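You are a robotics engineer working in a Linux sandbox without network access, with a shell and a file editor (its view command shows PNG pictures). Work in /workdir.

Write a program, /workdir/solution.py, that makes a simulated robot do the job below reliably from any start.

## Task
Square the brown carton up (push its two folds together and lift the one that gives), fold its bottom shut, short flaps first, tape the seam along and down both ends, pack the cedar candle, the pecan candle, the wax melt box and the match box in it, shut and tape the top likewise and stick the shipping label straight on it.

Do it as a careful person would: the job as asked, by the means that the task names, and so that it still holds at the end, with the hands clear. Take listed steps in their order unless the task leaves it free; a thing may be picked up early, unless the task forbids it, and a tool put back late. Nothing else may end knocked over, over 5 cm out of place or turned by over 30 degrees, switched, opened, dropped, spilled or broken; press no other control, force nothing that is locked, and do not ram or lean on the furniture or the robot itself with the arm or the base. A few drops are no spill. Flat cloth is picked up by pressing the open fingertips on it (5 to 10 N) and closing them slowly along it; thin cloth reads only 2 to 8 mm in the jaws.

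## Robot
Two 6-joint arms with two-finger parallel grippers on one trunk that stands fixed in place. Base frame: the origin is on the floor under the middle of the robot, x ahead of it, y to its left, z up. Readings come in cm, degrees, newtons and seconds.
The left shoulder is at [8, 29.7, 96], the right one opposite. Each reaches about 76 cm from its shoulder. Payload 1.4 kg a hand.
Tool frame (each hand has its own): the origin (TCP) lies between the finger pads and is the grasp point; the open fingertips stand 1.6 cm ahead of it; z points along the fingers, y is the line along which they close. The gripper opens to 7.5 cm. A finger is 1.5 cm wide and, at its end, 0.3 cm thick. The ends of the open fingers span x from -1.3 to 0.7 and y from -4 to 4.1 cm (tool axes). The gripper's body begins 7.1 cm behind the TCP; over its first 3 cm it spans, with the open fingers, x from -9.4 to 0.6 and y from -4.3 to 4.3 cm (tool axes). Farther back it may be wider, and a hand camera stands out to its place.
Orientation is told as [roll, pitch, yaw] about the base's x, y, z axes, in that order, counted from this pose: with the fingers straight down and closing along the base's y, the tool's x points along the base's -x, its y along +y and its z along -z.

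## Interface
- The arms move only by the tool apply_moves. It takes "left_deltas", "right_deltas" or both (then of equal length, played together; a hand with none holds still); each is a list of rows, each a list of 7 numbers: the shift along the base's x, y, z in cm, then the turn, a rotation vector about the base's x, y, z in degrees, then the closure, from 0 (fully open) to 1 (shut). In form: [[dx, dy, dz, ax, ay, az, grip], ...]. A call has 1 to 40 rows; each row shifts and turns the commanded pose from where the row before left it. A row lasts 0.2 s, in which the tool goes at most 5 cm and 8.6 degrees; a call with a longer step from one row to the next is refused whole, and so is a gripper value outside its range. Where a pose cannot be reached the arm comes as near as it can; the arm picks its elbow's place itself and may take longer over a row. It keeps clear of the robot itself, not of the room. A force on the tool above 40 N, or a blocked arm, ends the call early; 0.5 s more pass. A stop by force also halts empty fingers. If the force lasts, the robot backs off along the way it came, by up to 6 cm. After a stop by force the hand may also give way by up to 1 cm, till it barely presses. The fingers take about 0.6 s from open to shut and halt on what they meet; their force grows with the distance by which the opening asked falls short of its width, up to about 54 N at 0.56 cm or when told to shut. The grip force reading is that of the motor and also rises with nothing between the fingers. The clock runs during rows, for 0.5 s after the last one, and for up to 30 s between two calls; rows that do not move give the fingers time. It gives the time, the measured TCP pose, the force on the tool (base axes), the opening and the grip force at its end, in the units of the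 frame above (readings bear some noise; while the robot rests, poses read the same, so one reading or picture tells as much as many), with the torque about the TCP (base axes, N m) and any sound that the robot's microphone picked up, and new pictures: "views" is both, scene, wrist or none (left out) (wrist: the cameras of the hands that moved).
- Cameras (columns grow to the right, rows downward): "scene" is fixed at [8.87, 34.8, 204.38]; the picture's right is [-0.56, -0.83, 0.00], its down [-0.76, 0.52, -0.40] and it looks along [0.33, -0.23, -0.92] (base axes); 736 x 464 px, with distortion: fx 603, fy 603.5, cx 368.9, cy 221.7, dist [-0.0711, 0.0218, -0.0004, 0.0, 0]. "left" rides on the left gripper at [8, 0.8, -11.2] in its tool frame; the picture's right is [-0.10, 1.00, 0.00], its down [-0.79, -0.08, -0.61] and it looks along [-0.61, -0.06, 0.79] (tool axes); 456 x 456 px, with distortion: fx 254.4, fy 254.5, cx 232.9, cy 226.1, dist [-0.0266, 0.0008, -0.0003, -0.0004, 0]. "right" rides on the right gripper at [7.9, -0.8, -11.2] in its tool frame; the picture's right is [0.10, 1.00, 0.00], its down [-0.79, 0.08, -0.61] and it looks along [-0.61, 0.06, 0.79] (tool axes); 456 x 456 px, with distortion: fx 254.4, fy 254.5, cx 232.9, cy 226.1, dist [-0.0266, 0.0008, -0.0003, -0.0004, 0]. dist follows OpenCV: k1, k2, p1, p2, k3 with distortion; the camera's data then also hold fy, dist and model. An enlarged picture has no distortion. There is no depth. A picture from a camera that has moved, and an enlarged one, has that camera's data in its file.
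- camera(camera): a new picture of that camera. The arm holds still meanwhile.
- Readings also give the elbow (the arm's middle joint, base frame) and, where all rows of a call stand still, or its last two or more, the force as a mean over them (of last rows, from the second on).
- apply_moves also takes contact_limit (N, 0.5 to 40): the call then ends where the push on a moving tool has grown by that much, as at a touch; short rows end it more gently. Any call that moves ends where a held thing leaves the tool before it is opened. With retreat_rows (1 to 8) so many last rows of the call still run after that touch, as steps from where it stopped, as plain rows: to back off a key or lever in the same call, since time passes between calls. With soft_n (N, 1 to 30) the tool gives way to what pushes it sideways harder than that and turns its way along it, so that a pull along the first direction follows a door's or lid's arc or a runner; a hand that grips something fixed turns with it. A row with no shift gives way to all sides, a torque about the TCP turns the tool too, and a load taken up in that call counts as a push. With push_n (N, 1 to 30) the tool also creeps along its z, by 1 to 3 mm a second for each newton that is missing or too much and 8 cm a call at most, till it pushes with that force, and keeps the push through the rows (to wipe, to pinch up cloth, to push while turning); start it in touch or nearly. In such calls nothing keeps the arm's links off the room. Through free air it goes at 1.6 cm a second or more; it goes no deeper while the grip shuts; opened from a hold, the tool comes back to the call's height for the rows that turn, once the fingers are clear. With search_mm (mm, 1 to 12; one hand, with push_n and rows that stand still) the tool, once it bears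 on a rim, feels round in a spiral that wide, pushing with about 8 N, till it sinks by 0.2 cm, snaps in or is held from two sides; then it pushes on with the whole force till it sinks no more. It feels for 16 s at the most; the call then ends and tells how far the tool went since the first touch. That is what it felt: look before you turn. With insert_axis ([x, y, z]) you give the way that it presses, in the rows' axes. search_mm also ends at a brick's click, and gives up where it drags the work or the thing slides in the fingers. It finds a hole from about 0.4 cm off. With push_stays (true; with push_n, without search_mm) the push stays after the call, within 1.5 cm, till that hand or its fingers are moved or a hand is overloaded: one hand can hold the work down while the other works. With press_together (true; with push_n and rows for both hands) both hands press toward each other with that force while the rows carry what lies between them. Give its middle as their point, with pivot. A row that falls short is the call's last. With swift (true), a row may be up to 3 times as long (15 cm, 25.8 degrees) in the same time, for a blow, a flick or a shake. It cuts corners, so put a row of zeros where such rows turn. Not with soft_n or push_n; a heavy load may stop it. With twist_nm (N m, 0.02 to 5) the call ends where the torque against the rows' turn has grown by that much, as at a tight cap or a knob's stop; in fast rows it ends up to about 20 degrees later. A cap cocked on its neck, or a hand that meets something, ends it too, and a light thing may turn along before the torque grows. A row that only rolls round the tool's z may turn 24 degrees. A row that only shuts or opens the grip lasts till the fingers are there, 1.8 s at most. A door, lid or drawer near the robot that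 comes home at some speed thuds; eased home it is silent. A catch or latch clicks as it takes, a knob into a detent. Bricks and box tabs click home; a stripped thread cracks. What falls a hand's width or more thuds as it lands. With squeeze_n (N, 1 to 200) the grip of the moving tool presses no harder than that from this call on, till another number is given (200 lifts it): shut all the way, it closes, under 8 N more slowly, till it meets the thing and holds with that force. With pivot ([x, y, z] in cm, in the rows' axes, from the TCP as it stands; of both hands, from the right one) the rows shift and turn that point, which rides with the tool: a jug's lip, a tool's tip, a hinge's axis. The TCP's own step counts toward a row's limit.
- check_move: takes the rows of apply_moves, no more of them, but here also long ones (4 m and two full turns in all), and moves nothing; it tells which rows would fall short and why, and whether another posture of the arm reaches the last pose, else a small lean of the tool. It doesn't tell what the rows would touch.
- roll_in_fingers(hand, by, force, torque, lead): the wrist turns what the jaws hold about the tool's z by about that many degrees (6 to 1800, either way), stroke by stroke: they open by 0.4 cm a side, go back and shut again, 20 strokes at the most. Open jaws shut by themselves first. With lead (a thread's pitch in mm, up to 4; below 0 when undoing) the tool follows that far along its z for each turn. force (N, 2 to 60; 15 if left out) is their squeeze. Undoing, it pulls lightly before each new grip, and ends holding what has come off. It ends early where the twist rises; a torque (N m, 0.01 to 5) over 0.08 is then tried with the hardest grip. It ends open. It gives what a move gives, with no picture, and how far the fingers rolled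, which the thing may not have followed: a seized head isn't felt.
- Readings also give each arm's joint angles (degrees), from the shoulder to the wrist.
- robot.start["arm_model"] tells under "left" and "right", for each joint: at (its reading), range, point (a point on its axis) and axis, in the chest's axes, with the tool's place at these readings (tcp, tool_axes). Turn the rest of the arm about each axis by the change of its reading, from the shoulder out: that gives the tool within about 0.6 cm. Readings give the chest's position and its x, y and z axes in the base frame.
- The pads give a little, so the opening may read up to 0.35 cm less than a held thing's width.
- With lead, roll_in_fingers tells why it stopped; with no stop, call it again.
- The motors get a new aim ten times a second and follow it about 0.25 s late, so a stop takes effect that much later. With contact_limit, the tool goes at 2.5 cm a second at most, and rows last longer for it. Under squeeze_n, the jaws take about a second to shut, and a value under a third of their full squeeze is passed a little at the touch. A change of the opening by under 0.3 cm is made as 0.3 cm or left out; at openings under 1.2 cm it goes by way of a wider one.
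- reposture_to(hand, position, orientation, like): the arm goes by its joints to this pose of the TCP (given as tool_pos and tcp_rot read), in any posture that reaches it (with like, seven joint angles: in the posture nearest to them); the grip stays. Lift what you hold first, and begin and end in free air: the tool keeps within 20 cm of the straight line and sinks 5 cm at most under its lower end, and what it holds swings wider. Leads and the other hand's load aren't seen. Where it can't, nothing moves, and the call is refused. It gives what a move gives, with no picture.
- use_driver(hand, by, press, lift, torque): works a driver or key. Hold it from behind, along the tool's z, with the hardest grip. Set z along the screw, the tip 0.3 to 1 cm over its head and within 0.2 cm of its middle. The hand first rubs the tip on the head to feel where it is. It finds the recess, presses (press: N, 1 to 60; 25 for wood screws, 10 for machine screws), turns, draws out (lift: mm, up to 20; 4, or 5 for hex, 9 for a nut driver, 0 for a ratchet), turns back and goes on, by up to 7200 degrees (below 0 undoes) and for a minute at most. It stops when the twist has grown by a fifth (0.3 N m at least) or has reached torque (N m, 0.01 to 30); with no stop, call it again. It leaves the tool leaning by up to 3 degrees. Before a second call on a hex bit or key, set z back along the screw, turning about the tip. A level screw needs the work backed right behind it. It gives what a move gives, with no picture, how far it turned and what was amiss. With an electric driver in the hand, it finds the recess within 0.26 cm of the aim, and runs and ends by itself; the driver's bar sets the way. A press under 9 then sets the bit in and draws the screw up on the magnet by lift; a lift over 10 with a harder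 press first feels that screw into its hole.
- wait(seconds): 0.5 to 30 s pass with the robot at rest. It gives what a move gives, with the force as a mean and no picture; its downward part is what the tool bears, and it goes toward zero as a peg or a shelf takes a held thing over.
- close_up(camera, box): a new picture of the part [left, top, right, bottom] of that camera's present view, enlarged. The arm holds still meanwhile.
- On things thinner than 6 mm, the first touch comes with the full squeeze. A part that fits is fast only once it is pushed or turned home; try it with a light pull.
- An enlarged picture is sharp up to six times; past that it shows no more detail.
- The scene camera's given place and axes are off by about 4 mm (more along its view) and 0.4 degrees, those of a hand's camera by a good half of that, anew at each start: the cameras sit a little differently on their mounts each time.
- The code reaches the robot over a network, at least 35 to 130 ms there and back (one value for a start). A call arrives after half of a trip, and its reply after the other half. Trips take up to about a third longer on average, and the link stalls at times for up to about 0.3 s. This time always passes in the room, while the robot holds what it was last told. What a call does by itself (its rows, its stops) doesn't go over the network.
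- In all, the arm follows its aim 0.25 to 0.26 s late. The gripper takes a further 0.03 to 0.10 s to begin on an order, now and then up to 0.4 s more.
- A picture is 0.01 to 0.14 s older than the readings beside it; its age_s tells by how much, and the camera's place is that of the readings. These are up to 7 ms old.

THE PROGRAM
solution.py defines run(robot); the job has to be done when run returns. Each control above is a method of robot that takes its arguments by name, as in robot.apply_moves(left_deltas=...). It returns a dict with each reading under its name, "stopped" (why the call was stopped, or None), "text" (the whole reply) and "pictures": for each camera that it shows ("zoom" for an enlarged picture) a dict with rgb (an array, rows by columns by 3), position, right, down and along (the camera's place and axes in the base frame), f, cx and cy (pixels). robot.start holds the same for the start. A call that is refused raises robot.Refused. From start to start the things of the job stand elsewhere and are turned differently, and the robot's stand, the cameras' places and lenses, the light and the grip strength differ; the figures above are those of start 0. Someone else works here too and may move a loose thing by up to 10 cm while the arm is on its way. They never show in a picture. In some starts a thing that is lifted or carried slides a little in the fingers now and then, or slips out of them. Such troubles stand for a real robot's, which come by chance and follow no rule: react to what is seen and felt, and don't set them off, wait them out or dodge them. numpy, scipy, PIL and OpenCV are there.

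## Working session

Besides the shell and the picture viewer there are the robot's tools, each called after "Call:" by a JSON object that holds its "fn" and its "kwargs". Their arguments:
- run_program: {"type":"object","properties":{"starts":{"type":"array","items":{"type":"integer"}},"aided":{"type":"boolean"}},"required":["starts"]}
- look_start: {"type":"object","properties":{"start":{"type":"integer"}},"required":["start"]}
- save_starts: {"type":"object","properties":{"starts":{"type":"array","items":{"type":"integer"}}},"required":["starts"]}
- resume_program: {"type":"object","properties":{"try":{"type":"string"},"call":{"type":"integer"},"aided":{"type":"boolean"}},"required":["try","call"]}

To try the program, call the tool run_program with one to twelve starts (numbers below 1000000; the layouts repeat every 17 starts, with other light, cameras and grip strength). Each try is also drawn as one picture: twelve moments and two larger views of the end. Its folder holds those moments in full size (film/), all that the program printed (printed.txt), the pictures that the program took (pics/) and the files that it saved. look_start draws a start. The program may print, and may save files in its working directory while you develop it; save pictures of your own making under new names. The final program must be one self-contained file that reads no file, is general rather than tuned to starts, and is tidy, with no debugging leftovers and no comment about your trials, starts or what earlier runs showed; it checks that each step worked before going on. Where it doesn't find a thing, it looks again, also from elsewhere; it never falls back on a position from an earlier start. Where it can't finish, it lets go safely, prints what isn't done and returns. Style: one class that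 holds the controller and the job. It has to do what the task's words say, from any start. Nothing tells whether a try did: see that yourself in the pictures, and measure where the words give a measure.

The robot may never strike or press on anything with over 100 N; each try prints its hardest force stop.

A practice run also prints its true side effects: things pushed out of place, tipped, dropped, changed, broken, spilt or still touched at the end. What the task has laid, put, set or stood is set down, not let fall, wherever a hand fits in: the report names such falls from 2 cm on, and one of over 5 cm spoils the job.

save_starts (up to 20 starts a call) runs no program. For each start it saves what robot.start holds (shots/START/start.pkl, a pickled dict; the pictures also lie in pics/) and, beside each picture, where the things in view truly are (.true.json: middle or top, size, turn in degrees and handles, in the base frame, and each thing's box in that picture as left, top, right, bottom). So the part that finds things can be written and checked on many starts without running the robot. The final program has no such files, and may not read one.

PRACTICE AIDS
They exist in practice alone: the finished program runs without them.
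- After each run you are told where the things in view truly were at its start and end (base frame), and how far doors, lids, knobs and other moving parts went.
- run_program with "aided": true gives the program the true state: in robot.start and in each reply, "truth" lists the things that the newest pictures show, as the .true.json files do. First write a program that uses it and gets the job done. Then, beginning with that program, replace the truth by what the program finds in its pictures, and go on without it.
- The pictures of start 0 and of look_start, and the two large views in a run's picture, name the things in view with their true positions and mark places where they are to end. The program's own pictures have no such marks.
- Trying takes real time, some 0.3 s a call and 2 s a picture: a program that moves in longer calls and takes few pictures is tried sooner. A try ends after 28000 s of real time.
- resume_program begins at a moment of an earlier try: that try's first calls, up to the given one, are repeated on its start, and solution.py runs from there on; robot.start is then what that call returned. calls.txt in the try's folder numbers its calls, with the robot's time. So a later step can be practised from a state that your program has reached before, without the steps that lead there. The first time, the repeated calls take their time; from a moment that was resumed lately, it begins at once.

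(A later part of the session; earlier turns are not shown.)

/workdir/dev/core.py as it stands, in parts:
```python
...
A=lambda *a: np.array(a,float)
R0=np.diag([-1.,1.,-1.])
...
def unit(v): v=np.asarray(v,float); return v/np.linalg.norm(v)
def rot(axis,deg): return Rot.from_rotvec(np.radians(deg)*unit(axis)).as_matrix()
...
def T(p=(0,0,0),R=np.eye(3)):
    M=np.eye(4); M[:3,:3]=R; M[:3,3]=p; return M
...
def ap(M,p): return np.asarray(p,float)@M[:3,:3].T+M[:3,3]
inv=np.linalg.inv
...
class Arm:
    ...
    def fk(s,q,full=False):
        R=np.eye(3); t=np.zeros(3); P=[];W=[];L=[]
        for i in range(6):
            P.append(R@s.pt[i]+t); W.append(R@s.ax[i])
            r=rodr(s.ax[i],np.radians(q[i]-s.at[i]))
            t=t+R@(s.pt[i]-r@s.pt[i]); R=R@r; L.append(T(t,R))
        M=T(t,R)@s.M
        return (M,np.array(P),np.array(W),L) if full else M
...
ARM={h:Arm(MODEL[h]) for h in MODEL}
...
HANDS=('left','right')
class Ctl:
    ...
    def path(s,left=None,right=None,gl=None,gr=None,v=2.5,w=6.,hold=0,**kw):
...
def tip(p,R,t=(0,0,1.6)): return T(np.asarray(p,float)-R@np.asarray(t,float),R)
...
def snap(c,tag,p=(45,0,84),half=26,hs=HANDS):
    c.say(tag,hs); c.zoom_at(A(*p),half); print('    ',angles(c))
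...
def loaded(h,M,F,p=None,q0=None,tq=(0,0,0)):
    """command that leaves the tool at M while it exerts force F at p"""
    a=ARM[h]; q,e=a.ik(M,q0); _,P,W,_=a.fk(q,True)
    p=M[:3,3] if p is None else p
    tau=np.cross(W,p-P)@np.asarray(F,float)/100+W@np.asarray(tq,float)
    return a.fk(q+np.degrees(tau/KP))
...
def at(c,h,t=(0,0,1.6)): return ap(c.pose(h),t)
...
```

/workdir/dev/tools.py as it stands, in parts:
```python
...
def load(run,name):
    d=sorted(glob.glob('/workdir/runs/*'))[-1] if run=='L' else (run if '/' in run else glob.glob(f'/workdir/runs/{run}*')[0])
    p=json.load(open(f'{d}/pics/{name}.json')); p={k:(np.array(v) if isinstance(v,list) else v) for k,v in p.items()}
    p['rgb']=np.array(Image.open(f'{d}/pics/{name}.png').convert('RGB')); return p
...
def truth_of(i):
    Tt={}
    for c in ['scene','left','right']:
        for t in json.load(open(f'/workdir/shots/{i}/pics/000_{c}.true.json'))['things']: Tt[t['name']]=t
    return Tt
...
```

```bash
cd /workdir; cat dev/e3.py; cat dev/tools.py; cat dev/mont.py; cat dev/dry.py; cat dev/b.sh
```

```text
DRY=False
def run(robot):
    c=Ctl(robot)
    C=T((46.2,3.0,76),rot(Z,-2)); Rc=C[:3,:3]; u=Rc[:,1]
    P=lambda v,y,z: ap(C,(v,y,z)); Q=lambda p: ap(inv(C),p)
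    lw=lambda: c.truth['brown carton left wall']['now']
    RL=Rc@rot(X,-27)@rot(Y,-5)@R0; RR=Rc@rot(X,0)@rot(Y,-5)@R0
    c.path(left=tip(P(0,11.5,10),RL),right=tip(P(0,-26.5,12),RR),gl=1,gr=1)
    c.path(left=tip(P(0,11.5,-1.5),RL),right=tip(P(0,-26.5,-1.5),RR),v=1.5,hold=2)
    zl=Q(at(c,'left'))[2]; zr=Q(at(c,'right'))[2]
    if type(robot).__name__=='Dry':
        zl=zr=0; globals()['loaded']=lambda h,M,*a: M
    pl=P(0,11.2,zl)
    for F,z in ((3,0),(6,0),(6,2),(27,2),(12,3.5)):
        pr=P(0,-24.6,zr+z)
        ok=c.path(left=loaded('left',tip(pl,RL),-F*u-10*Z,pl),right=loaded('right',tip(pr,RR),F*u,pr),v=.7,w=2,hold=1)
    snap(c,f'F{F}',(45,-3,80))
    def poses(th,F):
        t=np.radians(th); s=min(10,10*(1-np.cos(t)))
        pl=P(0,11.4-s,zl+(.8 if th>30 else 0)); pr=P(0,11.4-s-21.6-14.5*np.cos(t),zr+14.5*np.sin(t)-.5)
        d=unit(pl-pr); Rl=Rc@rot(X,-np.clip(th-55,27,55))@rot(Y,-5)@R0
        return loaded('left',tip(pl,Rl),-F*d,pl),loaded('right',tip(pr,Rc@rot(Y,-12)@R0),F*d,pr)
    cur=15
    for th in (30,60,90,110):
        L,R=zip(*[poses(a,4) for a in np.linspace(cur,th,5)[1:]]); c.path(left=L,right=R,v=1,w=3,hold=1); snap(c,f'th{th}',(45,-3,80))
        cur=max(15,th-45)
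        if th==30: cur=30; continue
        L,R=zip(*[poses(a,0) for a in np.linspace(th,cur,5)[1:]]); c.path(left=L,right=R,v=1,w=3,hold=1); snap(c,f'back',(45,-3,80))
    c.robot.wait(seconds=20); snap(c,'wait',(45,-3,80))
import sys; sys.path.insert(0,'/workdir/dev')
from core import *
import glob
from PIL import Image
def load(run,name):
    d=sorted(glob.glob('/workdir/runs/*'))[-1] if run=='L' else (run if '/' in run else glob.glob(f'/workdir/runs/{run}*')[0])
    p=json.load(open(f'{d}/pics/{name}.json')); p={k:(np.array(v) if isinstance(v,list) else v) for k,v in p.items()}
    p['rgb']=np.array(Image.open(f'{d}/pics/{name}.png').convert('RGB')); return p
def ortho(pic,x0,x1,y0,y1,z,k=40,grid=1):
    xs=x1-(np.arange(int((x1-x0)*k))+.5)/k; ys=y1-(np.arange(int((y1-y0)*k))+.5)/k
    P=np.stack(np.broadcast_arrays(xs[:,None],ys[None,:],z),-1)
    uv=project(pic,P).astype(np.float32)
    im=cv2.remap(pic['rgb'],uv[...,0],uv[...,1],cv2.INTER_CUBIC)
    if grid:
        for x in range(int(np.ceil(x0)),int(x1)+1):
            if x%grid: continue
            cv2.putText(im,str(x),(0,int((x1-x)*k)+4),0,.35,(255,255,0))
            for y in range(int(np.ceil(y0)),int(y1)+1):
                if y%grid==0: cv2.circle(im,(int((y1-y)*k),int((x1-x)*k)),1,(0,255,255),-1)
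        for y in range(int(np.ceil(y0)),int(y1)+1):
            if y%grid==0: cv2.putText(im,str(y),(int((y1-y)*k)-7,10),0,.35,(255,255,0))
    return im
def save(*ims,out='/workdir/dev/o.png',cols=None):
    cols=cols or len(ims); h=max(i.shape[0] for i in ims); w=max(i.shape[1] for i in ims)
    W=np.zeros((h*((len(ims)+cols-1)//cols),w*cols,3),np.uint8)
    for j,i in enumerate(ims):
        if i.ndim==2: i=np.dstack([i]*3)
        W[(j//cols)*h:(j//cols)*h+i.shape[0],(j%cols)*w:(j%cols)*w+i.shape[1]]=i
    Image.fromarray(W).save(out)
def truth_of(i):
    Tt={}
    for c in ['scene','left','right']:
        for t in json.load(open(f'/workdir/shots/{i}/pics/000_{c}.true.json'))['things']: Tt[t['name']]=t
    return Tt
def draw_spheres(im,pic,S,col=(0,255,0)):
    for s in S:
        u=project(pic,s[:3]); z=(s[:3]-pic['position'])@pic['along']
        cv2.circle(im,(int(u[0]),int(u[1])),max(1,int(s[3]*pic['f']/z)),col,1,cv2.LINE_AA)
#!/usr/bin/env python3
# mont.py run pattern... [-c cols] [-s scale] -> dev/o.png
import sys,glob
from PIL import Image,ImageDraw
a=sys.argv[1:]; cols=2; sc=1.0; out='/workdir/dev/o.png'
def opt(k,d,f):
    if k in a:
        i=a.index(k); v=f(a[i+1]); del a[i:i+2]; return v
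    return d
cols=opt('-c',2,int); sc=opt('-s',1.0,float); out=opt('-o',out,str)
run=sorted(glob.glob('/workdir/runs/*'))[-1] if a[0]=='L' else glob.glob(f'/workdir/runs/{a[0]}*')[0]
fs=[]
for p in a[1:]: fs+=sorted(glob.glob(f'{run}/{p}.png' if '/' in p else f'{run}/pics/{p}.png'))
ims=[Image.open(f).convert('RGB') for f in fs]
ims=[im.resize((int(im.width*sc),int(im.height*sc)),Image.LANCZOS) for im in ims]
w=max(i.width for i in ims); h=max(i.height for i in ims)
W=Image.new('RGB',(w*min(cols,len(ims)),h*((len(ims)+cols-1)//cols)))
for j,(im,f) in enumerate(zip(ims,fs)):
    d=ImageDraw.Draw(im); d.rectangle((0,0,70,12),fill=0); d.text((2,0),f.split('/')[-1][:-4],fill=(255,255,0))
    W.paste(im,((j%cols)*w,(j//cols)*h))
W.save(out); print(run,len(ims),W.size)
#!/usr/bin/env python3
"""kinematic dry run of solution.py: dry.py start"""
import sys,io,contextlib; sys.path.insert(0,'/workdir/dev')
from tools import *
OFF={0:(0,0),1:(-10,-5),2:(5,-5),3:(5,5),4:(0,5),5:(5,-5),6:(-5,0),7:(-5,0),8:(-10,-5),9:(-10,0),10:(0,-5),11:(-5,-5),12:(-5,5),13:(-5,5),14:(-10,-5),15:(0,-5),16:(0,10)}
def obstacles(i):
    Tt=truth_of(i); ox,oy=OFF[i]; O={'plate':PLATE}
    l=Tt['shipping label']; Rl=rot(Z,l['yaw']+90); f=A(*l['centre'])+Rl@A(2.6,0,0)
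    O['feeder']=(T((f[0],f[1],79.75),Rl),A(5.9,6,3.75)); O['label']=(T(l['centre'],Rl),A(5.7,3.8,.1))
    its=[Tt[n] for n in('cedar candle','pecan candle','wax melt box','match box')]
    for t in its: O[t['name']]=(T(t['centre'],rot(Z,t['yaw'])),A(*t['size'])/2)
    tc=np.mean([x['centre'] for x in its],0); O['tray']=(T((tc[0],tc[1],76.6),rot(Z,its[0]['yaw'])),A(9.5,8.5,.6))
    O['board']=(T((66.6+ox+7.5,4+oy,76+12.5),rot(Y,31)),A(.3,21,14.6))
    return O
class Dry:
    class Refused(Exception): pass
    def __init__(s,i,skip=()):
        s.start=pickle.load(open(f'/workdir/shots/{i}/start.pkl','rb')); s.start['truth']=list(truth_of(i).values())
        s.O={k:v for k,v in obstacles(i).items() if k not in skip}; s.n=0; s.r=dict(s.start)
        s.M={h:T(s.start[h+'_tool_pos'],rpy(*s.start[h+'_tcp_rot'])) for h in HANDS}
        s.q={h:np.array(s.start[h+'_joint angles'])[Arm.J] for h in HANDS}; s.g={h:7.5 for h in HANDS}; s.msg=[]
    def check(s,W,hs):
        S={h:arm_spheres(h,s.q[h],s.g[h]) for h in HANDS}
        def w(k,v,lim):
            if v<lim: W[k]=min(W.get(k,99),round(float(v),1))
        for h in hs:
            for k,b in s.O.items(): w(h[0]+':'+k,box_gap(S[h][:-3],*b).min(),2 if k=='plate' else 1)
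            w(h[0]+':table',(S[h][NF*0+12+12:,2]-S[h][24:,3])[np.r_[0:8,32:len(S[h])-24]].min()-76,.5)
            a=ARM[h]; m=np.minimum(s.q[h]-a.lo,a.hi-s.q[h]); w(h[0]+f':j{m.argmin()}',m.min(),3)
        w('arms',sph_gap(S['left'],S['right']).min(),1.5)
    def reply(s):
        r=dict(s.r); r['stopped']=None
        for h in HANDS:
            r[h+'_tool_pos']=list(s.M[h][:3,3]); r[h+'_tcp_rot']=list(to_rpy(s.M[h][:3,:3])); r[h+'_joint angles']=list(np.insert(s.q[h],2,0)); r[h+'_finger_gap']=s.g[h]
        r['pictures']=dict(s.start['pictures'],zoom=s.start['pictures']['scene']); return r
    def apply_moves(s,left_deltas=None,right_deltas=None,**kw):
        s.n+=1; D={h:d for h,d in zip(HANDS,(left_deltas,right_deltas)) if d}; W={}
        for i in range(len(next(iter(D.values())))):
            for h,d in D.items():
                r=d[i]; assert np.linalg.norm(r[:3])<=5 and np.linalg.norm(r[3:6])<=8.6
                s.M[h]=T(s.M[h][:3,3]+r[:3],Rot.from_rotvec(r[3:6],degrees=True).as_matrix()@s.M[h][:3,:3]); s.g[h]=7.5*(1-r[6])
                s.q[h],e=ARM[h].ik(s.M[h],s.q[h])
                if e>.1: W[h[0]+':REACH']=max(W.get(h[0]+':REACH',0),round(e,1))
            s.check(W,D)
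        if W: s.msg.append(f'call {s.n} {W}')
        return s.reply()
    def reposture_to(s,hand,position,orientation,like=None):
        s.n+=1; s.M[hand]=T(position,rpy(*orientation)); s.q[hand],e=ARM[hand].ik(s.M[hand],None if like is None else np.array(like)[Arm.J])
        if e>.1: s.msg.append(f'call {s.n} repost REACH {e:.1f}')
        return s.reply()
    def camera(s,**k): s.n+=1; return s.reply()
    close_up=wait=camera
if __name__=='__main__':
    import os; os.chdir('/tmp'); ns={}; exec(open('/workdir/solution.py').read(),ns)
    d=Dry(int(sys.argv[1]))
    try:
        with contextlib.redirect_stdout(io.StringIO()): ns['run'](d)
    finally: print('\n'.join(d.msg) or 'clear', f'({d.n} calls)')
#!/bin/bash
# build solution.py from core + given files
cd /workdir; cat dev/core.py "$@" > solution.py; python3 -c "import ast;ast.parse(open('solution.py').read())"
```

View /workdir/start0/pics/000_scene.png

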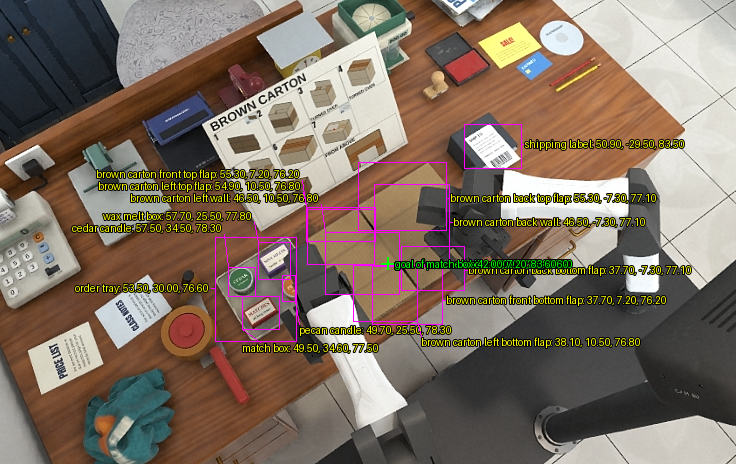

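View /workdir/dev/board.png

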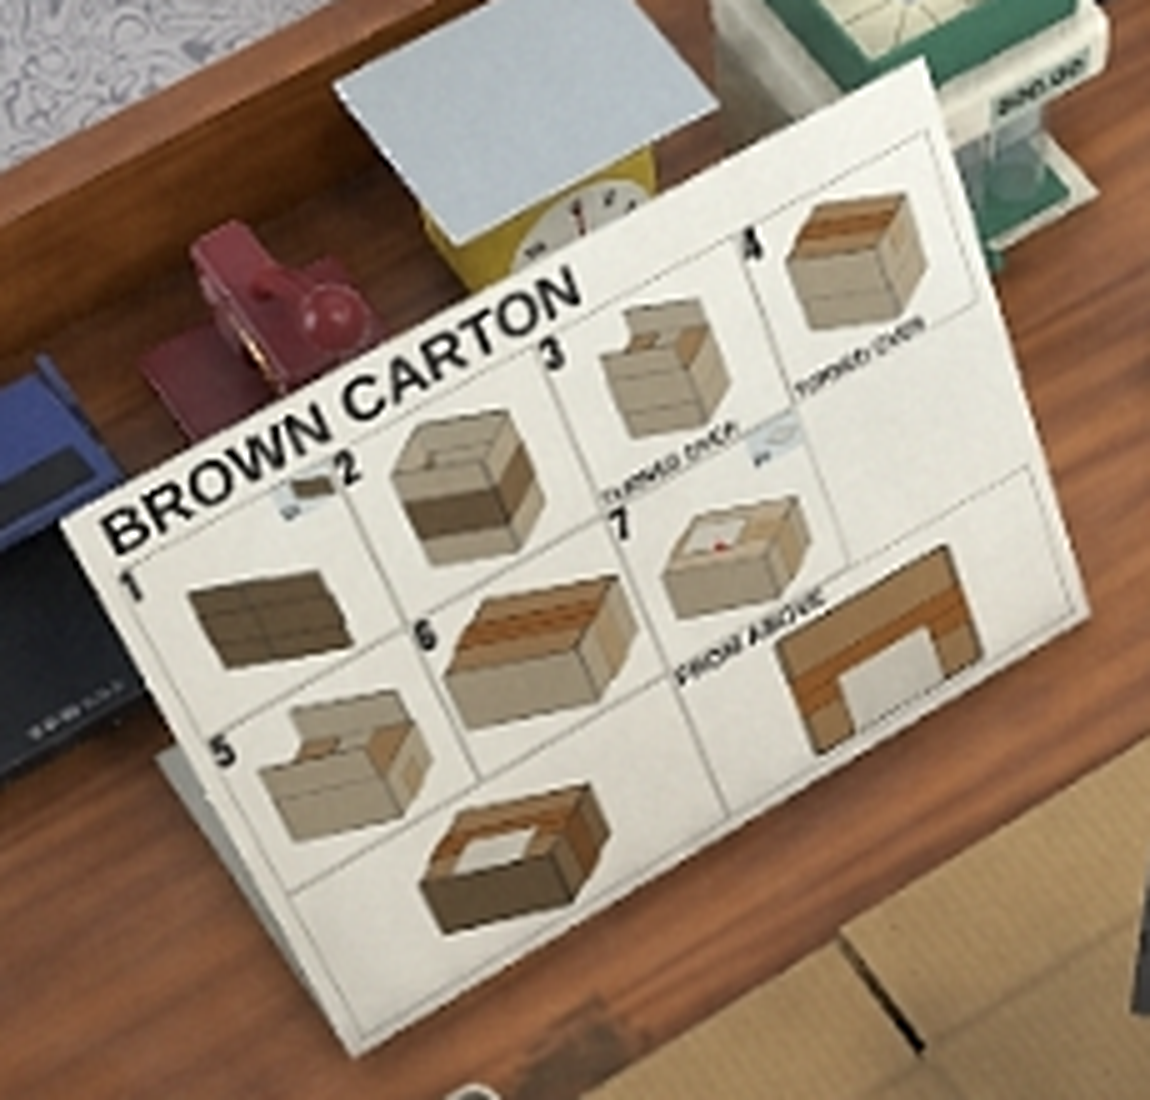

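View /workdir/dev/gun.png

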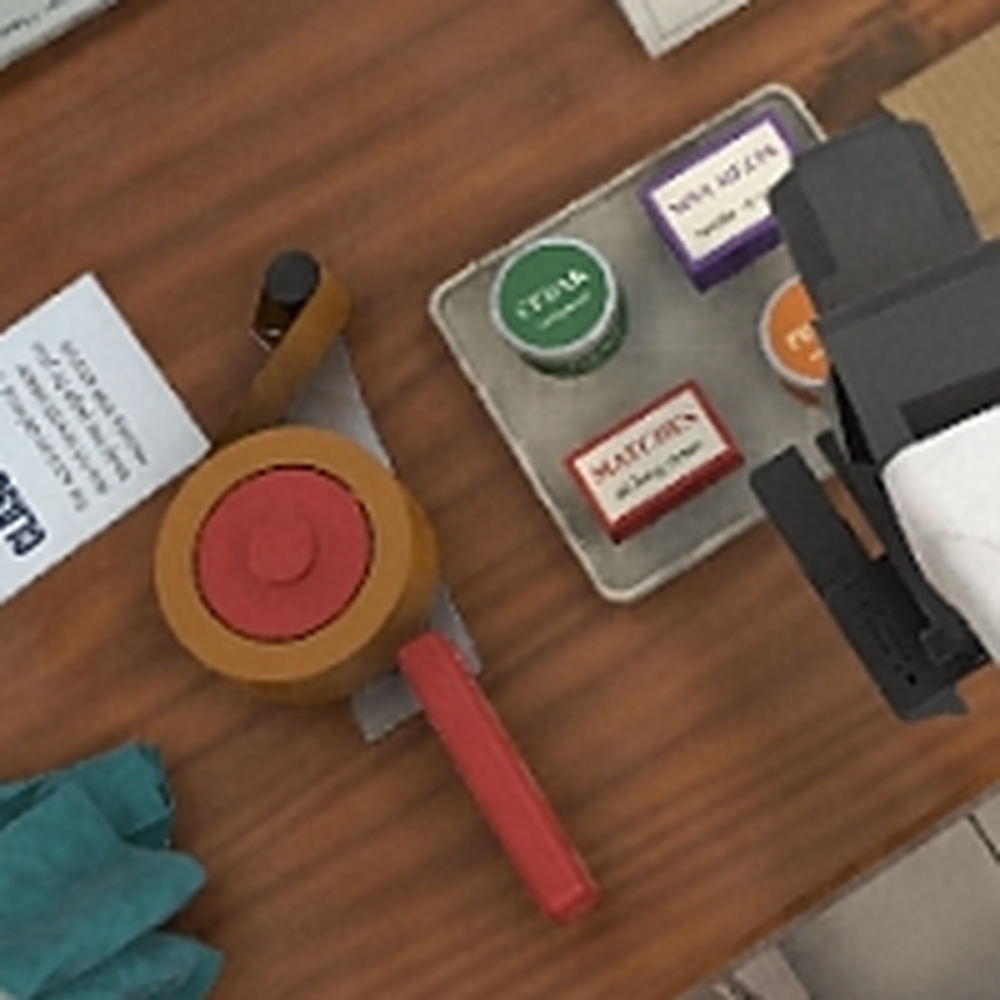

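```bash
cd /workdir; python3 -c "
import json
for t in json.load(open('shots/0/pics/000_scene.true.json'))['things']: print(t)
"; cat runs/013_start5/printed.txt; cd dev; python3 -c "
from tools import *
for i in range(17):
    T_=truth_of(i); c=T_['brown carton']; g=T_['red tape gun']; l=T_['shipping label']; t=T_.get('order tray',{})
    print(i,'C',c['centre'][:2],round(c['yaw']+90),'G',g['centre'][:2],round(g['yaw']),'L',l['centre'][:2],round(l['yaw']+90),'T',t.get('centre',[0,0])[:2],t.get('yaw'))
"
```

```text
{'name': 'brown carton', 'centre': [46.5, 7.2, 76.2], 'size': [21.0, 10.1, 0.4], 'yaw': -90.0, 'tilt': 0, 'foot_top_z': [76.0, 76.3]}
{'name': 'cedar candle', 'centre': [57.5, 34.5, 78.3], 'size': [5.4, 5.4, 3.8], 'yaw': -90.0, 'tilt': 0, 'foot_top_z': [76.4, 80.2], 'box': [228, 267, 255, 296]}
{'name': 'brown carton inside', 'top': [42.0, 7.2, 83.6], 'size': [19.8, 13.3], 'yaw': -90.0}
{'name': 'pecan candle', 'centre': [49.7, 25.5, 78.3], 'size': [5.4, 5.4, 3.8], 'yaw': -90.0, 'tilt': 0, 'foot_top_z': [76.4, 80.2], 'box': [282, 275, 295, 301]}
{'name': 'wax melt box', 'centre': [57.7, 25.5, 77.8], 'size': [7.0, 4.8, 2.8], 'yaw': -90.0, 'tilt': 0, 'foot_top_z': [76.4, 79.2], 'box': [258, 242, 290, 279]}
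{'name': 'match box', 'centre': [49.5, 34.6, 77.5], 'size': [6.6, 4.0, 2.2], 'yaw': -90.0, 'tilt': 0, 'foot_top_z': [76.4, 78.6], 'box': [242, 296, 279, 329]}
{'name': 'shipping label', 'centre': [50.9, -29.5, 83.5], 'size': [7.6, 11.4, 0.0], 'yaw': -90.0, 'tilt': 0, 'foot_top_z': [83.4, 83.6], 'box': [464, 124, 521, 168]}
{'name': 'brown carton back bottom flap', 'centre': [37.7, -7.3, 77.1], 'handles': [[34.9, -10.7, 77.1]], 'moves': 'turns', 'axis': [0.0, -1.0, 0.0], 'pivot': [41.4, -7.3, 77.1], 'now': 0.0, 'shut_open': [90.0, 0.0], 'box': [401, 246, 464, 290]}
{'name': 'brown carton front bottom flap', 'centre': [37.7, 7.2, 76.2], 'handles': [[34.9, 10.6, 76.2]], 'moves': 'turns', 'axis': [0.0, 1.0, 0.0], 'pivot': [41.4, 7.2, 76.2], 'now': 0.0, 'shut_open': [90.0, 0.0], 'box': [372, 265, 442, 324]}
{'name': 'brown carton left bottom flap', 'centre': [38.1, 10.5, 76.8], 'handles': [[35.3, 8.1, 76.9]], 'moves': 'turns', 'axis': [0.0, -1.0, 0.03], 'pivot': [41.8, 10.5, 76.8], 'now': 0.0, 'shut_open': [90.0, 0.0], 'box': [353, 265, 417, 321]}
{'name': 'brown carton back wall', 'centre': [46.5, -7.3, 77.1], 'moves': 'turns', 'axis': [-1.0, 0.0, 0.0], 'pivot': [46.5, -17.8, 76.9], 'now': 178.0, 'shut_open': [90.0, 0.0], 'box': [374, 184, 449, 266]}
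{'name': 'brown carton left wall', 'centre': [46.5, 10.5, 76.8], 'moves': 'turns', 'axis': [-1.0, 0.0, 0.0], 'pivot': [46.5, 3.2, 76.9], 'now': 2.0, 'shut_open': [90.0, 0.0], 'box': [325, 232, 399, 294]}
{'name': 'order tray', 'centre': [53.5, 30.0, 76.6], 'size': [19.0, 17.0, 1.2], 'yaw': -90.0, 'tilt': 0, 'foot_top_z': [76.0, 77.2], 'box': [215, 237, 296, 341]}
{'name': 'brown carton back top flap', 'centre': [55.3, -7.3, 77.1], 'handles': [[58.1, -7.3, 77.1]], 'moves': 'turns', 'axis': [0.0, 1.0, 0.0], 'pivot': [51.6, -7.3, 77.1], 'now': 0.0, 'shut_open': [90.0, 0.0], 'box': [358, 162, 446, 230]}
{'name': 'brown carton left top flap', 'centre': [54.9, 10.5, 76.8], 'handles': [[57.7, 10.4, 76.8]], 'moves': 'turns', 'axis': [0.0, 1.0, -0.03], 'pivot': [51.2, 10.5, 76.8], 'now': 0.0, 'shut_open': [90.0, 0.0], 'box': [307, 209, 374, 264]}
{'name': 'brown carton front top flap', 'centre': [55.3, 7.2, 76.2], 'handles': [[58.1, 7.2, 76.2]], 'moves': 'turns', 'axis': [0.0, -1.0, 0.0], 'pivot': [51.6, 7.2, 76.2], 'now': 0.0, 'shut_open': [90.0, 0.0], 'box': [306, 207, 375, 241]}
#7 F12 |l tip[46.9 14.3 76.1] r[-27 -5 0] F[-0 12 11] g0.0 |r tip[45.3 -20.3 78.9] r[2 -5 -2] F[-1 -10 -1] g0.0
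     bbf=-0 brown[46.3, 4.4, 76.3]y-93t1 btf=0 bw=168 fbf=0 ftf=0 lbf=-0 ltf=0 lw=12
#10 th30 |l tip[46.6 13.5 76.2] r[-27 -5 0] F[-1 5 0] g0.0 |r tip[44.5 -21.3 81.4] r[0 -10 -2] F[0 -4 -1] g0.0
     bbf=-0 brown[45.7, 3.5, 77.6]y-94t7 btf=0 bw=174 fbf=0 ftf=0 lbf=-0 ltf=0 lw=6
#12 th60 |l tip[46.3 11.7 76.2] r[-24 -4 1] F[-3 8 -2] g0.0 |r tip[44.6 -21.7 87 ] r[-4 -10 -1] F[-0 -9 0] g0.0
     bbf=-0 brown[45.6, 2.1, 79.2]y-93t17 btf=0 bw=174 fbf=0 ftf=0 lbf=-0 ltf=0 lw=6
#14 back |l tip[46.8 14 76.1] r[-26 -5 0] F[0 -0 0] g0.0 |r tip[45.4 -21.4 79.9] r[-0 -13 -2] F[-0 1 0] g0.0
     bbf=0 brown[46.0, 3.3, 76.2]y-93t0 btf=0 bw=178 fbf=0 ftf=0 lbf=0 ltf=0 lw=2
#16 th90 |l tip[46.8 2.7 79 ] r[-39 -6 0] F[0 0 1] g0.0 |r tip[45.2 -15.4 89.3] r[4 -12 -2] F[-2 -0 -0] g0.0
     bbf=0 brown[45.8, 0.8, 76.2]y-92t0 btf=0 bw=178 fbf=0 ftf=0 lbf=0 ltf=0 lw=2
#18 back |l tip[46.7 10.5 77 ] r[-29 -5 0] F[3 -2 1] g0.0 |r tip[45.2 -20 85.6] r[0 -12 -2] F[2 1 0] g0.0
     bbf=0 brown[46.2, 5.0, 76.2]y-92t0 btf=0 bw=178 fbf=0 ftf=0 lbf=0 ltf=0 lw=2
#20 th110 |l tip[46.3 3 79 ] r[-58 -5 0] F[-0 0 1] g0.0 |r tip[45.5 -10.5 88.8] r[4 -12 -2] F[-2 -2 -0] g0.0
     bbf=0 brown[46.1, 4.8, 76.2]y-92t0 btf=0 bw=178 fbf=0 ftf=0 lbf=0 ltf=0 lw=2
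#22 back |l tip[46.2 7.3 77.2] r[-30 -4 0] F[2 -3 1] g0.0 |r tip[45.3 -18.9 88.2] r[-0 -11 -2] F[2 1 1] g0.0
     bbf=0 brown[46.2, 5.7, 76.2]y-92t0 btf=0 bw=178 fbf=0 ftf=0 lbf=0 ltf=0 lw=2
#23 wait |l tip[46.2 7.3 77.2] r[-30 -4 0] F[2 -3 1] g0.0 |r tip[45.3 -18.9 88.2] r[-0 -11 -2] F[2 1 1] g0.0
     bbf=0 brown[46.2, 5.7, 76.2]y-92t0 btf=0 bw=178 fbf=0 ftf=0 lbf=0 ltf=0 lw=2Traceback (most recent call last):
  File "<string>", line 4, in <module>
    T_=truth_of(i); c=T_['brown carton']; g=T_['red tape gun']; l=T_['shipping label']; t=T_.get('order tray',{})
                                            ~~^^^^^^^^^^^^^^^^
KeyError: 'red tape gun'
```

```bash
cd /workdir; cat > dev/e4.py <<'E'
def run(robot):
    c=Ctl(robot)
    C=T((46.2,3.0,76),rot(Z,-2)); Rc=C[:3,:3]; u=Rc[:,1]
    P=lambda v,y,z: ap(C,(v,y,z)); Q=lambda p: ap(inv(C),p)
    RL=Rc@rot(X,-27)@rot(Y,-5)@R0; RR=Rc@rot(X,0)@rot(Y,-5)@R0
    c.path(left=tip(P(0,11.5,10),RL),right=tip(P(0,-26.5,12),RR),gl=1,gr=1)
    c.path(left=tip(P(0,11.5,-1.5),RL),right=tip(P(0,-26.5,-1.5),RR),v=1.5,hold=2)
    zl=Q(at(c,'left'))[2]; zr=Q(at(c,'right'))[2]
    if type(robot).__name__=='Dry':
        zl=zr=0; globals()['loaded']=lambda h,M,*a: M
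    pl=P(0,11.2,zl)
    for F,z in ((3,0),(6,0),(6,2),(27,2),(16,3.5)):
        pr=P(0,-24.6,zr+z)
        ok=c.path(left=loaded('left',tip(pl,RL),-F*u-10*Z,pl),right=loaded('right',tip(pr,RR),F*u,pr),v=.7,w=2,hold=1)
    snap(c,f'F{F}',(45,-3,80))
    def poses(th,F):
        t=np.radians(th); s=np.interp(th,[50,90],[0,9])
        pl=P(0,11.4-s,zl+np.interp(th,[45,55],[0,.6])); pr=P(0,11.4-s-21.8-14.5*np.cos(t),zr+14.5*np.sin(t)-.3)
        d=unit(pl-pr); Rl=Rc@rot(X,-np.clip(th-55,27,55))@rot(Y,-5)@R0
        Rr=Rc@rot(X,-np.interp(th,[15,90],[0,20]))@rot(Y,-np.interp(th,[15,90],[5,12]))@R0
        return loaded('left',tip(pl,Rl),-F*d[1]*u-np.interp(th,[35,50],[10,0])*Z,pl),loaded('right',tip(pr,Rr),F*d,pr)
    Fo=lambda a: np.interp(a,[15,30,50,70,90],[16,14,10,7,5])
    cur=15
    for th in (30,45,60,75,90):
        L,R=zip(*[poses(a,Fo(a)) for a in np.linspace(cur,th,5)[1:]]); c.path(left=L,right=R,v=1,w=3,hold=1); snap(c,f'th{th}',(45,-3,80)); cur=th
    for th,F in ((75,0),(60,0),(90,4),(110,4),(90,0),(75,-1)):
        L,R=zip(*[poses(a,F) for a in np.linspace(cur,th,5)[1:]]); c.path(left=L,right=R,v=1,w=3,hold=1); snap(c,f'th{th} F{F}',(45,-3,80)); cur=th
    c.robot.wait(seconds=20); snap(c,'wait',(45,-3,80))
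E
dev/b.sh dev/e4.py; python3 dev/dry.py 5
```

```text
call 2 {'l:pecan candle': -0.5, 'l:tray': -0.1}
call 3 {'l:pecan candle': -0.4, 'l:tray': 0.3}
call 4 {'l:pecan candle': 0.1}
call 5 {'l:pecan candle': 0.1}
call 6 {'l:pecan candle': 0.1}
call 7 {'l:pecan candle': 0.1}
call 10 {'l:pecan candle': 0.0}
call 12 {'l:pecan candle': 0.0}
call 14 {'l:pecan candle': 0.2} (33 calls)
```

Call:
{"fn": "run_program", "kwargs": {"starts": [5], "aided": true}}

```text
start 5: the program ran to its end; ended at 62 s after 33 calls; force stops 0; side effects: order carton right is still touched; picture: runs/014_start5/film.png
truly, at the start (base frame, cm): brown carton middle [46.2, 3.0, 76.2], turned -92.0 degrees; cedar candle middle [62.0, 29.4, 78.3], turned -91.0 degrees; brown carton inside top [41.7, 3.2, 83.6], turned -92.0 degrees; pecan candle middle [54.0, 20.6, 78.3], turned -91.0 degrees; wax melt box middle [62.0, 20.4, 77.8], turned -91.0 degrees; match box middle [54.0, 29.7, 77.5], turned -91.0 degrees; shipping label middle [49.3, -35.9, 83.5], turned -118.0 degrees; brown carton back bottom flap middle [36.8, -11.1, 77.1], turned to 0.0 degrees (shut 90.0, open 0.0); brown carton back wall middle [45.6, -11.5, 77.1], turned to 178.0 degrees (shut 90.0, open 0.0); brown carton front bottom flap middle [37.5, 3.4, 76.2], turned to 0.0 degrees (shut 90.0, open 0.0); brown carton left bottom flap middle [38.0, 6.6, 76.8], turned to 0.0 degrees (shut 90.0, open 0.0); brown carton left wall middle [46.3, 6.3, 76.8], turned to 2.0 degrees (shut 90.0, open 0.0); brown carton back top flap middle [54.3, -11.8, 77.1], turned to 0.0 degrees (shut 90.0, open 0.0); brown carton front top flap middle [55.0, 2.6, 76.2], turned to 0.0 degrees (shut 90.0, open 0.0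); brown carton left top flap middle [54.7, 5.9, 76.8], turned to 0.0 degrees (shut 90.0, open 0.0); teal t-shirt middle [49.1, 63.9, 79.1], its own corners (two of the hem, then the upper outer ends) [[45.9, 62.8, 76.9], [48.5, 62.2, 76.1], [54.9, 55.3, 76.1], [46.4, 73.9, 76.2]], the middle of its top edge [53.4, 65.6, 76.2], 21% lying open
truly, at the end (base frame, cm): brown carton middle [45.2, -4.8, 76.2], turned -93.0 degrees; cedar candle middle [62.0, 29.4, 78.3], turned -91.0 degrees; pecan candle middle [54.0, 20.6, 78.3], turned -91.0 degrees; wax melt box middle [62.0, 20.4, 77.8], turned -91.0 degrees; match box middle [54.0, 29.7, 77.5], turned -91.0 degrees; shipping label middle [49.3, -35.9, 83.5], turned -118.0 degrees; brown carton left wall middle [45.7, 5.7, 83.6], turned to 88.6 degrees (shut 90.0, open 0.0); brown carton right wall middle [44.6, -15.7, 83.6], turned to 88.6 degrees (shut 90.0, open 0.0); brown carton left top flap middle [54.1, 5.1, 83.6], turned to 1.4 degrees (shut 90.0, open 0.0); brown carton left bottom flap middle [37.4, 6.1, 83.6], turned to 0.0 degrees (shut 90.0, open 0.0); brown carton right bottom flap middle [36.2, -15.2, 83.6], turned to -0.0 degrees (shut 90.0, open 0.0); brown carton back wall middle [45.2, -5.1, 91.0], turned to 91.4 degrees (shut 90.0, open 0.0); brown carton back top flap middle [53.9, -5.6, 91.0], turned to 0.0 degrees (shut 90.0, open 0.0); brown carton back bottom flap middle [36.4, -4.7, 91.0], turned to 0.0 degrees (shut 90.0, open 0.0); brown carton front top flap middle [53.9, -5.3, 76.2], turned to 0.1 degrees (shut 90.0, open 0.0); brown carton front bottom flap middle [36.4, -4.3, 76.2], turned to 0.1 degrees (shut 90.0, open 0.0)
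truly, parts that move: brown carton back bottom flap turns from 90 (shut) to 0 (open) degrees: 0 at the start, 0 to 0 on the way, 0 at the end; brown carton back wall turns from 90 (shut) to 0 (open) degrees: 178 at the start, 59.6 to 178 on the way, 91.4 at the end; brown carton front bottom flap turns from 90 (shut) to 0 (open) degrees: 0 at the start, 0 to 0.1 on the way, 0.1 at the end; brown carton left bottom flap turns from 90 (shut) to 0 (open) degrees: 0 at the start, 0 to 0 on the way, 0 at the end; brown carton left wall turns from 90 (shut) to 0 (open) degrees: 2 at the start, 2 to 120.4 on the way, 88.6 at the end; brown carton back top flap turns from 90 (shut) to 0 (open) degrees: 0 at the start, 0 to 0 on the way, 0 at the end; brown carton front top flap turns from 90 (shut) to 0 (open) degrees: 0 at the start, 0 to 0.1 on the way, 0.1 at the end; brown carton left top flap turns from 90 (shut) to 0 (open) degrees: 0 at the start, 0 to 1.7 on the way, 1.4 at the end
 brown[46.2, 4.4, 76.2]y-93t0 btf=-0 bw=168 fbf=0 ftf=0 lbf=0 ltf=0 lw=12
#10 th30 |l tip[46.9 14.3 76.1] r[-27 -5 0] F[-0 12 10] g0.0 |r tip[45 -19.3 81.8] r[-2 -5 -2] F[0 -13 2] g0.0
     bbf=-0 brown[46.1, 4.4, 76.2]y-93t0 btf=-0 bw=155 fbf=0 ftf=0 lbf=0 ltf=0 lw=25
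#12 th45 |l tip[47 14.3 76.1] r[-27 -5 0] F[-1 9 4] g0.0 |r tip[45.1 -17.4 85.4] r[-7 -7 -1] F[-1 -10 4] g0.0
     bbf=-0 brown[46.1, 4.3, 76.2]y-93t0 btf=-0 bw=138 ftf=0 lbf=0 ltf=0 lw=42 rbf=-0
#14 th60 |l tip[46.5 12.8 76.3] r[-27 -5 0] F[-2 9 -1] g0.0 |r tip[45.6 -16.1 88.1] r[-10 -9 0] F[-2 -7 5] g0.0
     bbf=-0 brown[45.9, 2.7, 76.3]y-92t1 btf=-0 bw=121 fbf=0 ftf=0 lbf=0 ltf=0 lw=59 rbf=-0
#16 th75 |l tip[46.3 9.1 76.8] r[-27 -5 0] F[-2 6 -1] g0.0 |r tip[45.9 -15.3 90.1] r[-13 -12 1] F[-5 -5 5] g0.0
     bbf=-0 brown[45.7, -1.1, 76.5]y-91t2 btf=-0 bw=98 ftf=0 lbf=0 ltf=0 lw=82 rbf=-0 rw=82
#18 th90 |l tip[46.5 4.6 77.2] r[-36 -5 0] F[1 2 0] g0.0 |r tip[45.4 -15 89.5] r[-17 -11 2] F[-3 -5 -0] g0.0
     bbf=-0 brown[45.4, -5.6, 76.8]y-94t3 btf=-0 bw=76 ftf=0 lbf=0 ltf=2 lw=104 rbf=-0 rw=104
#20 th75 F0 |l tip[46.3 8.6 76.2] r[-27 -4 0] F[1 -0 -1] g0.0 |r tip[45.1 -17.1 89.5] r[-18 -10 1] F[0 -0 0] g0.0
     bbf=0 brown[45.4, -2.2, 76.2]y-93t0 btf=0 bw=101 ftf=0 lbf=0 ltf=1 lw=79 rbf=-0 rw=79
#22 th60 F0 |l tip[46.6 11.8 76.2] r[-27 -4 0] F[2 -2 -0] g0.0 |r tip[45.2 -17.3 88.2] r[-14 -9 -0] F[2 1 1] g0.0
     bbf=0 brown[45.7, 1.1, 76.2]y-93t0 btf=0 bw=116 ftf=0 lbf=0 ltf=1 lw=64 rbf=-0 rw=64
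#24 th90 F4 |l tip[46.4 4.7 77.2] r[-35 -5 -0] F[0 2 -0] g0.0 |r tip[45.3 -15.1 89.6] r[-17 -11 2] F[-3 -3 -0] g0.0
     bbf=0 brown[45.4, -5.6, 76.7]y-94t3 btf=0 bw=77 ftf=0 lbf=0 ltf=1 lw=103 rbf=-0 rw=103
#26 th110 F4 |l tip[46.2 5 76.8] r[-54 -4 1] F[0 2 0] g0.0 |r tip[45.4 -10.5 88.6] r[-17 -11 2] F[-3 -4 -0] g0.0
     bbf=0 brown[45.2, -5.2, 76.7]y-94t2 btf=0 bw=60 ftf=0 lbf=0 ltf=1 lw=120 rbf=-0 rw=120
#28 th90 F0 |l tip[45.9 5.4 76.2] r[-36 -3 1] F[0 2 1] g0.0 |r tip[45 -16.4 89.5] r[-21 -10 2] F[3 2 1] g0.0
     bbf=0 brown[45.1, -5.0, 76.2]y-93t0 btf=0 bw=85 ftf=0 lbf=0 ltf=1 lw=95 rbf=-0 rw=95
#30 th75 F-1 |l tip[46.4 8.2 76.2] r[-28 -4 0] F[2 -2 -0] g0.0 |r tip[45.1 -17.6 89.5] r[-19 -9 1] F[2 2 1] g0.0
     bbf=0 brown[45.2, -4.8, 76.2]y-93t0 btf=0 bw=91 ftf=0 lbf=0 ltf=1 lw=89 rbf=-0 rw=89
#31 wait |l tip[46.4 8.2 76.2] r[-28 -4 0] F[2 -2 -0] g0.0 |r tip[45.1 -17.6 89.5] r[-19 -9 1] F[2 2 1] g0.0
     bbf=0 brown[45.2, -4.8, 76.2]y-93t0 btf=0 bw=91 ftf=0 lbf=0 ltf=1 lw=89 rbf=-0 rw=89
```

```bash
cd /workdir; dev/mont.py 014 '01[068]*zoom' '02[6]*zoom' '03*zoom' -c 3 -s 0.62; ls runs/014_start5/pics; cat runs/014_start5/calls.txt | cut -c1-120 | tail -8
```

```text
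/workdir/runs/014_start5 5 (1368, 570)
000_left.json
000_left.png
000_right.json
000_right.png
000_scene.json
000_scene.png
010_scene.json
010_scene.png
011_zoom.json
011_zoom.png
013_zoom.json
013_zoom.png
015_zoom.json
015_zoom.png
018_zoom.json
018_zoom.png
020_zoom.json
020_zoom.png
022_zoom.json
022_zoom.png
025_zoom.json
025_zoom.png
027_zoom.json
027_zoom.png
029_zoom.json
029_zoom.png
032_zoom.json
032_zoom.png
034_zoom.json
034_zoom.png
036_zoom.json
036_zoom.png
039_zoom.json
039_zoom.png
26 36.9 s apply_moves
27 37.0 s close_up
28 39.7 s apply_moves
29 39.8 s close_up
30 41.8 s apply_moves
31 41.8 s close_up
32 62.4 s wait
33 62.5 s close_up
```

View /workdir/dev/o.png

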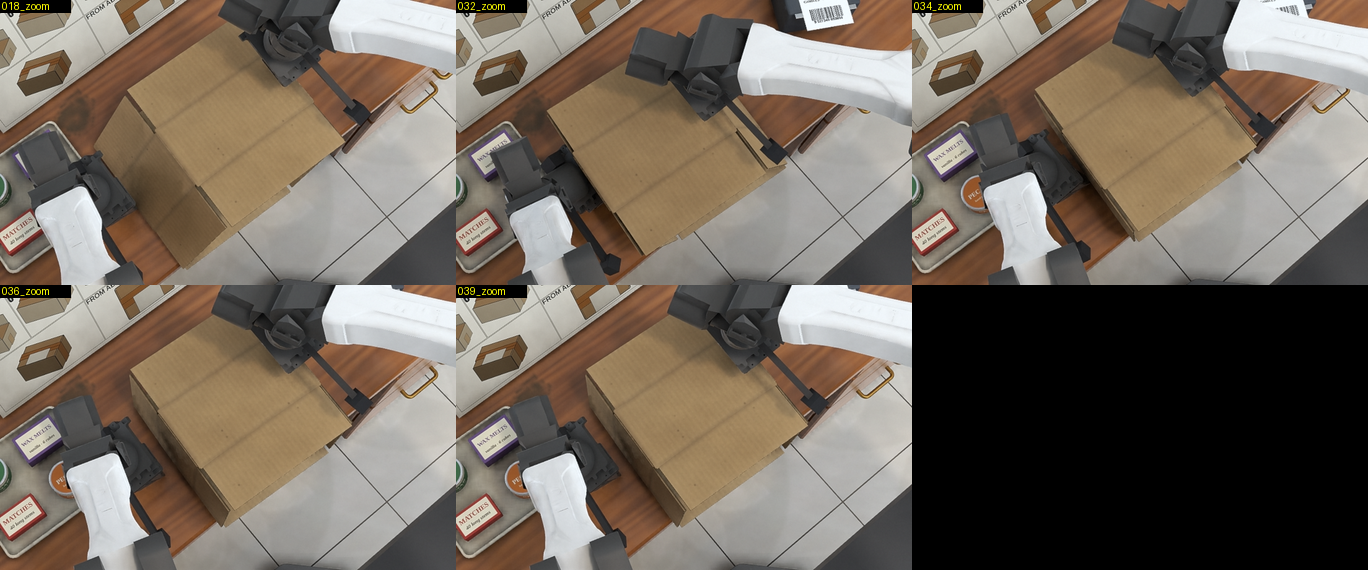

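```bash
cd /workdir/dev; cat > fik.py <<'E'
from tools import *
class FastArm:
    def __init__(s,h):
        a=ARM[h]; s.a=a; s.lo,s.hi=a.lo,a.hi; s.base=A(*a.pt[0][:2],a.pt[1][2])
        s.r0=np.linalg.norm(a.pt[1][:2]-a.pt[0][:2]); s.l1=np.linalg.norm(a.pt[2]-a.pt[1]); s.l2=np.linalg.norm(a.pt[3]-a.pt[2])
        w=a.pt[5]+a.ax[5]*((a.pt[4]-a.pt[5])@a.ax[5]); s.l3=np.linalg.norm(w-a.pt[3]); s.w=ap(inv(a.M),w)
        s.sg=np.ones(6); s.off=np.zeros(6)
        q0=s.raw(a.M[None])[0][0]
        for i in range(6):
            q=a.at.copy(); q[i]+=5; s.sg[i]=np.sign(s.raw(a.fk(q)[None])[0][0][i]-q0[i])
        s.off=a.at-s.sg*q0
    def raw(s,M):
        R=M[...,:3,:3]; w=M[...,:3,3]+R@s.w-s.base; az=np.arctan2(w[...,1],w[...,0])
        e=np.stack([np.cos(az),np.sin(az),0*az],-1); n=np.stack([-e[...,1],e[...,0],0*az],-1)
        z=R[...,2]; zn=(z*n).sum(-1); pf=np.arctan2((z*e).sum(-1),-z[...,2])
        r=(w*e).sum(-1)-s.r0-s.l3*np.sin(pf); u=w[...,2]+s.l3*np.cos(pf); d=np.hypot(r,u)
        ce=(d*d-s.l1**2-s.l2**2)/(2*s.l1*s.l2); el=np.arccos(np.clip(ce,-1,1))
        a1=np.arctan2(r,u)-np.arctan2(s.l2*np.sin(el),s.l1+s.l2*np.cos(el))
        k=e*np.cos(pf)[...,None]+Z*np.sin(pf)[...,None]
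        ro=np.arctan2((R[...,1]*k).sum(-1),-(R[...,0]*k).sum(-1))
        wp=(np.pi-pf-a1-el+np.pi)%(2*np.pi)-np.pi
        return np.degrees(np.stack([az,a1,el,wp,np.arcsin(np.clip(zn,-1,1)),ro],-1)),d-(s.l1+s.l2)
    def ik(s,M):
        q,over=s.raw(np.asarray(M)); q=q*s.sg+s.off
        m=np.minimum(q-s.lo,s.hi-q).min(-1)
        return q,np.where(over>0,-10-10*over,m)
FA={h:FastArm(h) for h in HANDS}
if __name__=='__main__':
    rng=np.random.default_rng(0)
    for h in HANDS:
        f=FA[h]; print(f.r0,f.l1,f.l2,f.l3,f.w,f.sg,f.off)
        q=rng.uniform([-60,0,40,-80,10,-110],[60,80,140,80,170,110],(200,6))
        print(np.abs(f.ik(np.array([ARM[h].fk(x) for x in q]))[0]-q).max(0), np.median(np.abs(f.ik(np.array([ARM[h].fk(x) for x in q]))[0]-q),0))
E
python3 fik.py; python3 -c "
from tools import *
for i in range(17):
    T_=truth_of(i); c=T_['brown carton']; g=T_.get('red tape gun',{}); l=T_['shipping label']; t=T_.get('order tray',{})
    print(i,'C',c['centre'][:2],round(c['yaw']+90),'G',g.get('centre',[0,0])[:2],g.get('yaw'),'L',l['centre'][:2],round(l['yaw']+90),'T',t.get('centre',[0,0])[:2],t.get('yaw'))
"
```

```text
2.0011246837716037 26.397384340119768 25.216988321367797 7.3974671484013985 [ -4.4   -0.   -16.63] [-1.  1.  1.  1.  1. -1.] [ -0.01  -0.01  13.78 -13.76  90.    -0.  ]
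[0.01 0.03 0.07 0.06 0.01 0.05] [0.   0.01 0.01 0.01 0.   0.  ]
2.002123872291623 26.400852258970733 25.227810051607726 7.400146016393754 [ -4.39   0.   -16.63] [ 1.  1.  1.  1. -1.  1.] [ -0.01   0.02  13.74 -13.76  89.99  -0.  ]
[0.01 0.03 0.05 0.02 0.01 0.02] [0.   0.01 0.01 0.01 0.   0.  ]
0 C [46.5, 7.2] 0 G [0, 0] None L [50.9, -29.5] 0 T [53.5, 30.0] -90.0
1 C [36.5, 2.2] 0 G [0, 0] None L [40.9, -34.5] 0 T [43.5, 25.0] -90.0
2 C [52.1, 3.2] -12 G [53.8, 44.3] 1.0 L [54.4, -29.1] -5 T [0, 0] NoneTraceback (most recent call last):
  File "<string>", line 4, in <module>
    T_=truth_of(i); c=T_['brown carton']; g=T_.get('red tape gun',{}); l=T_['shipping label']; t=T_.get('order tray',{})
                      ~~^^^^^^^^^^^^^^^^
KeyError: 'brown carton'
```

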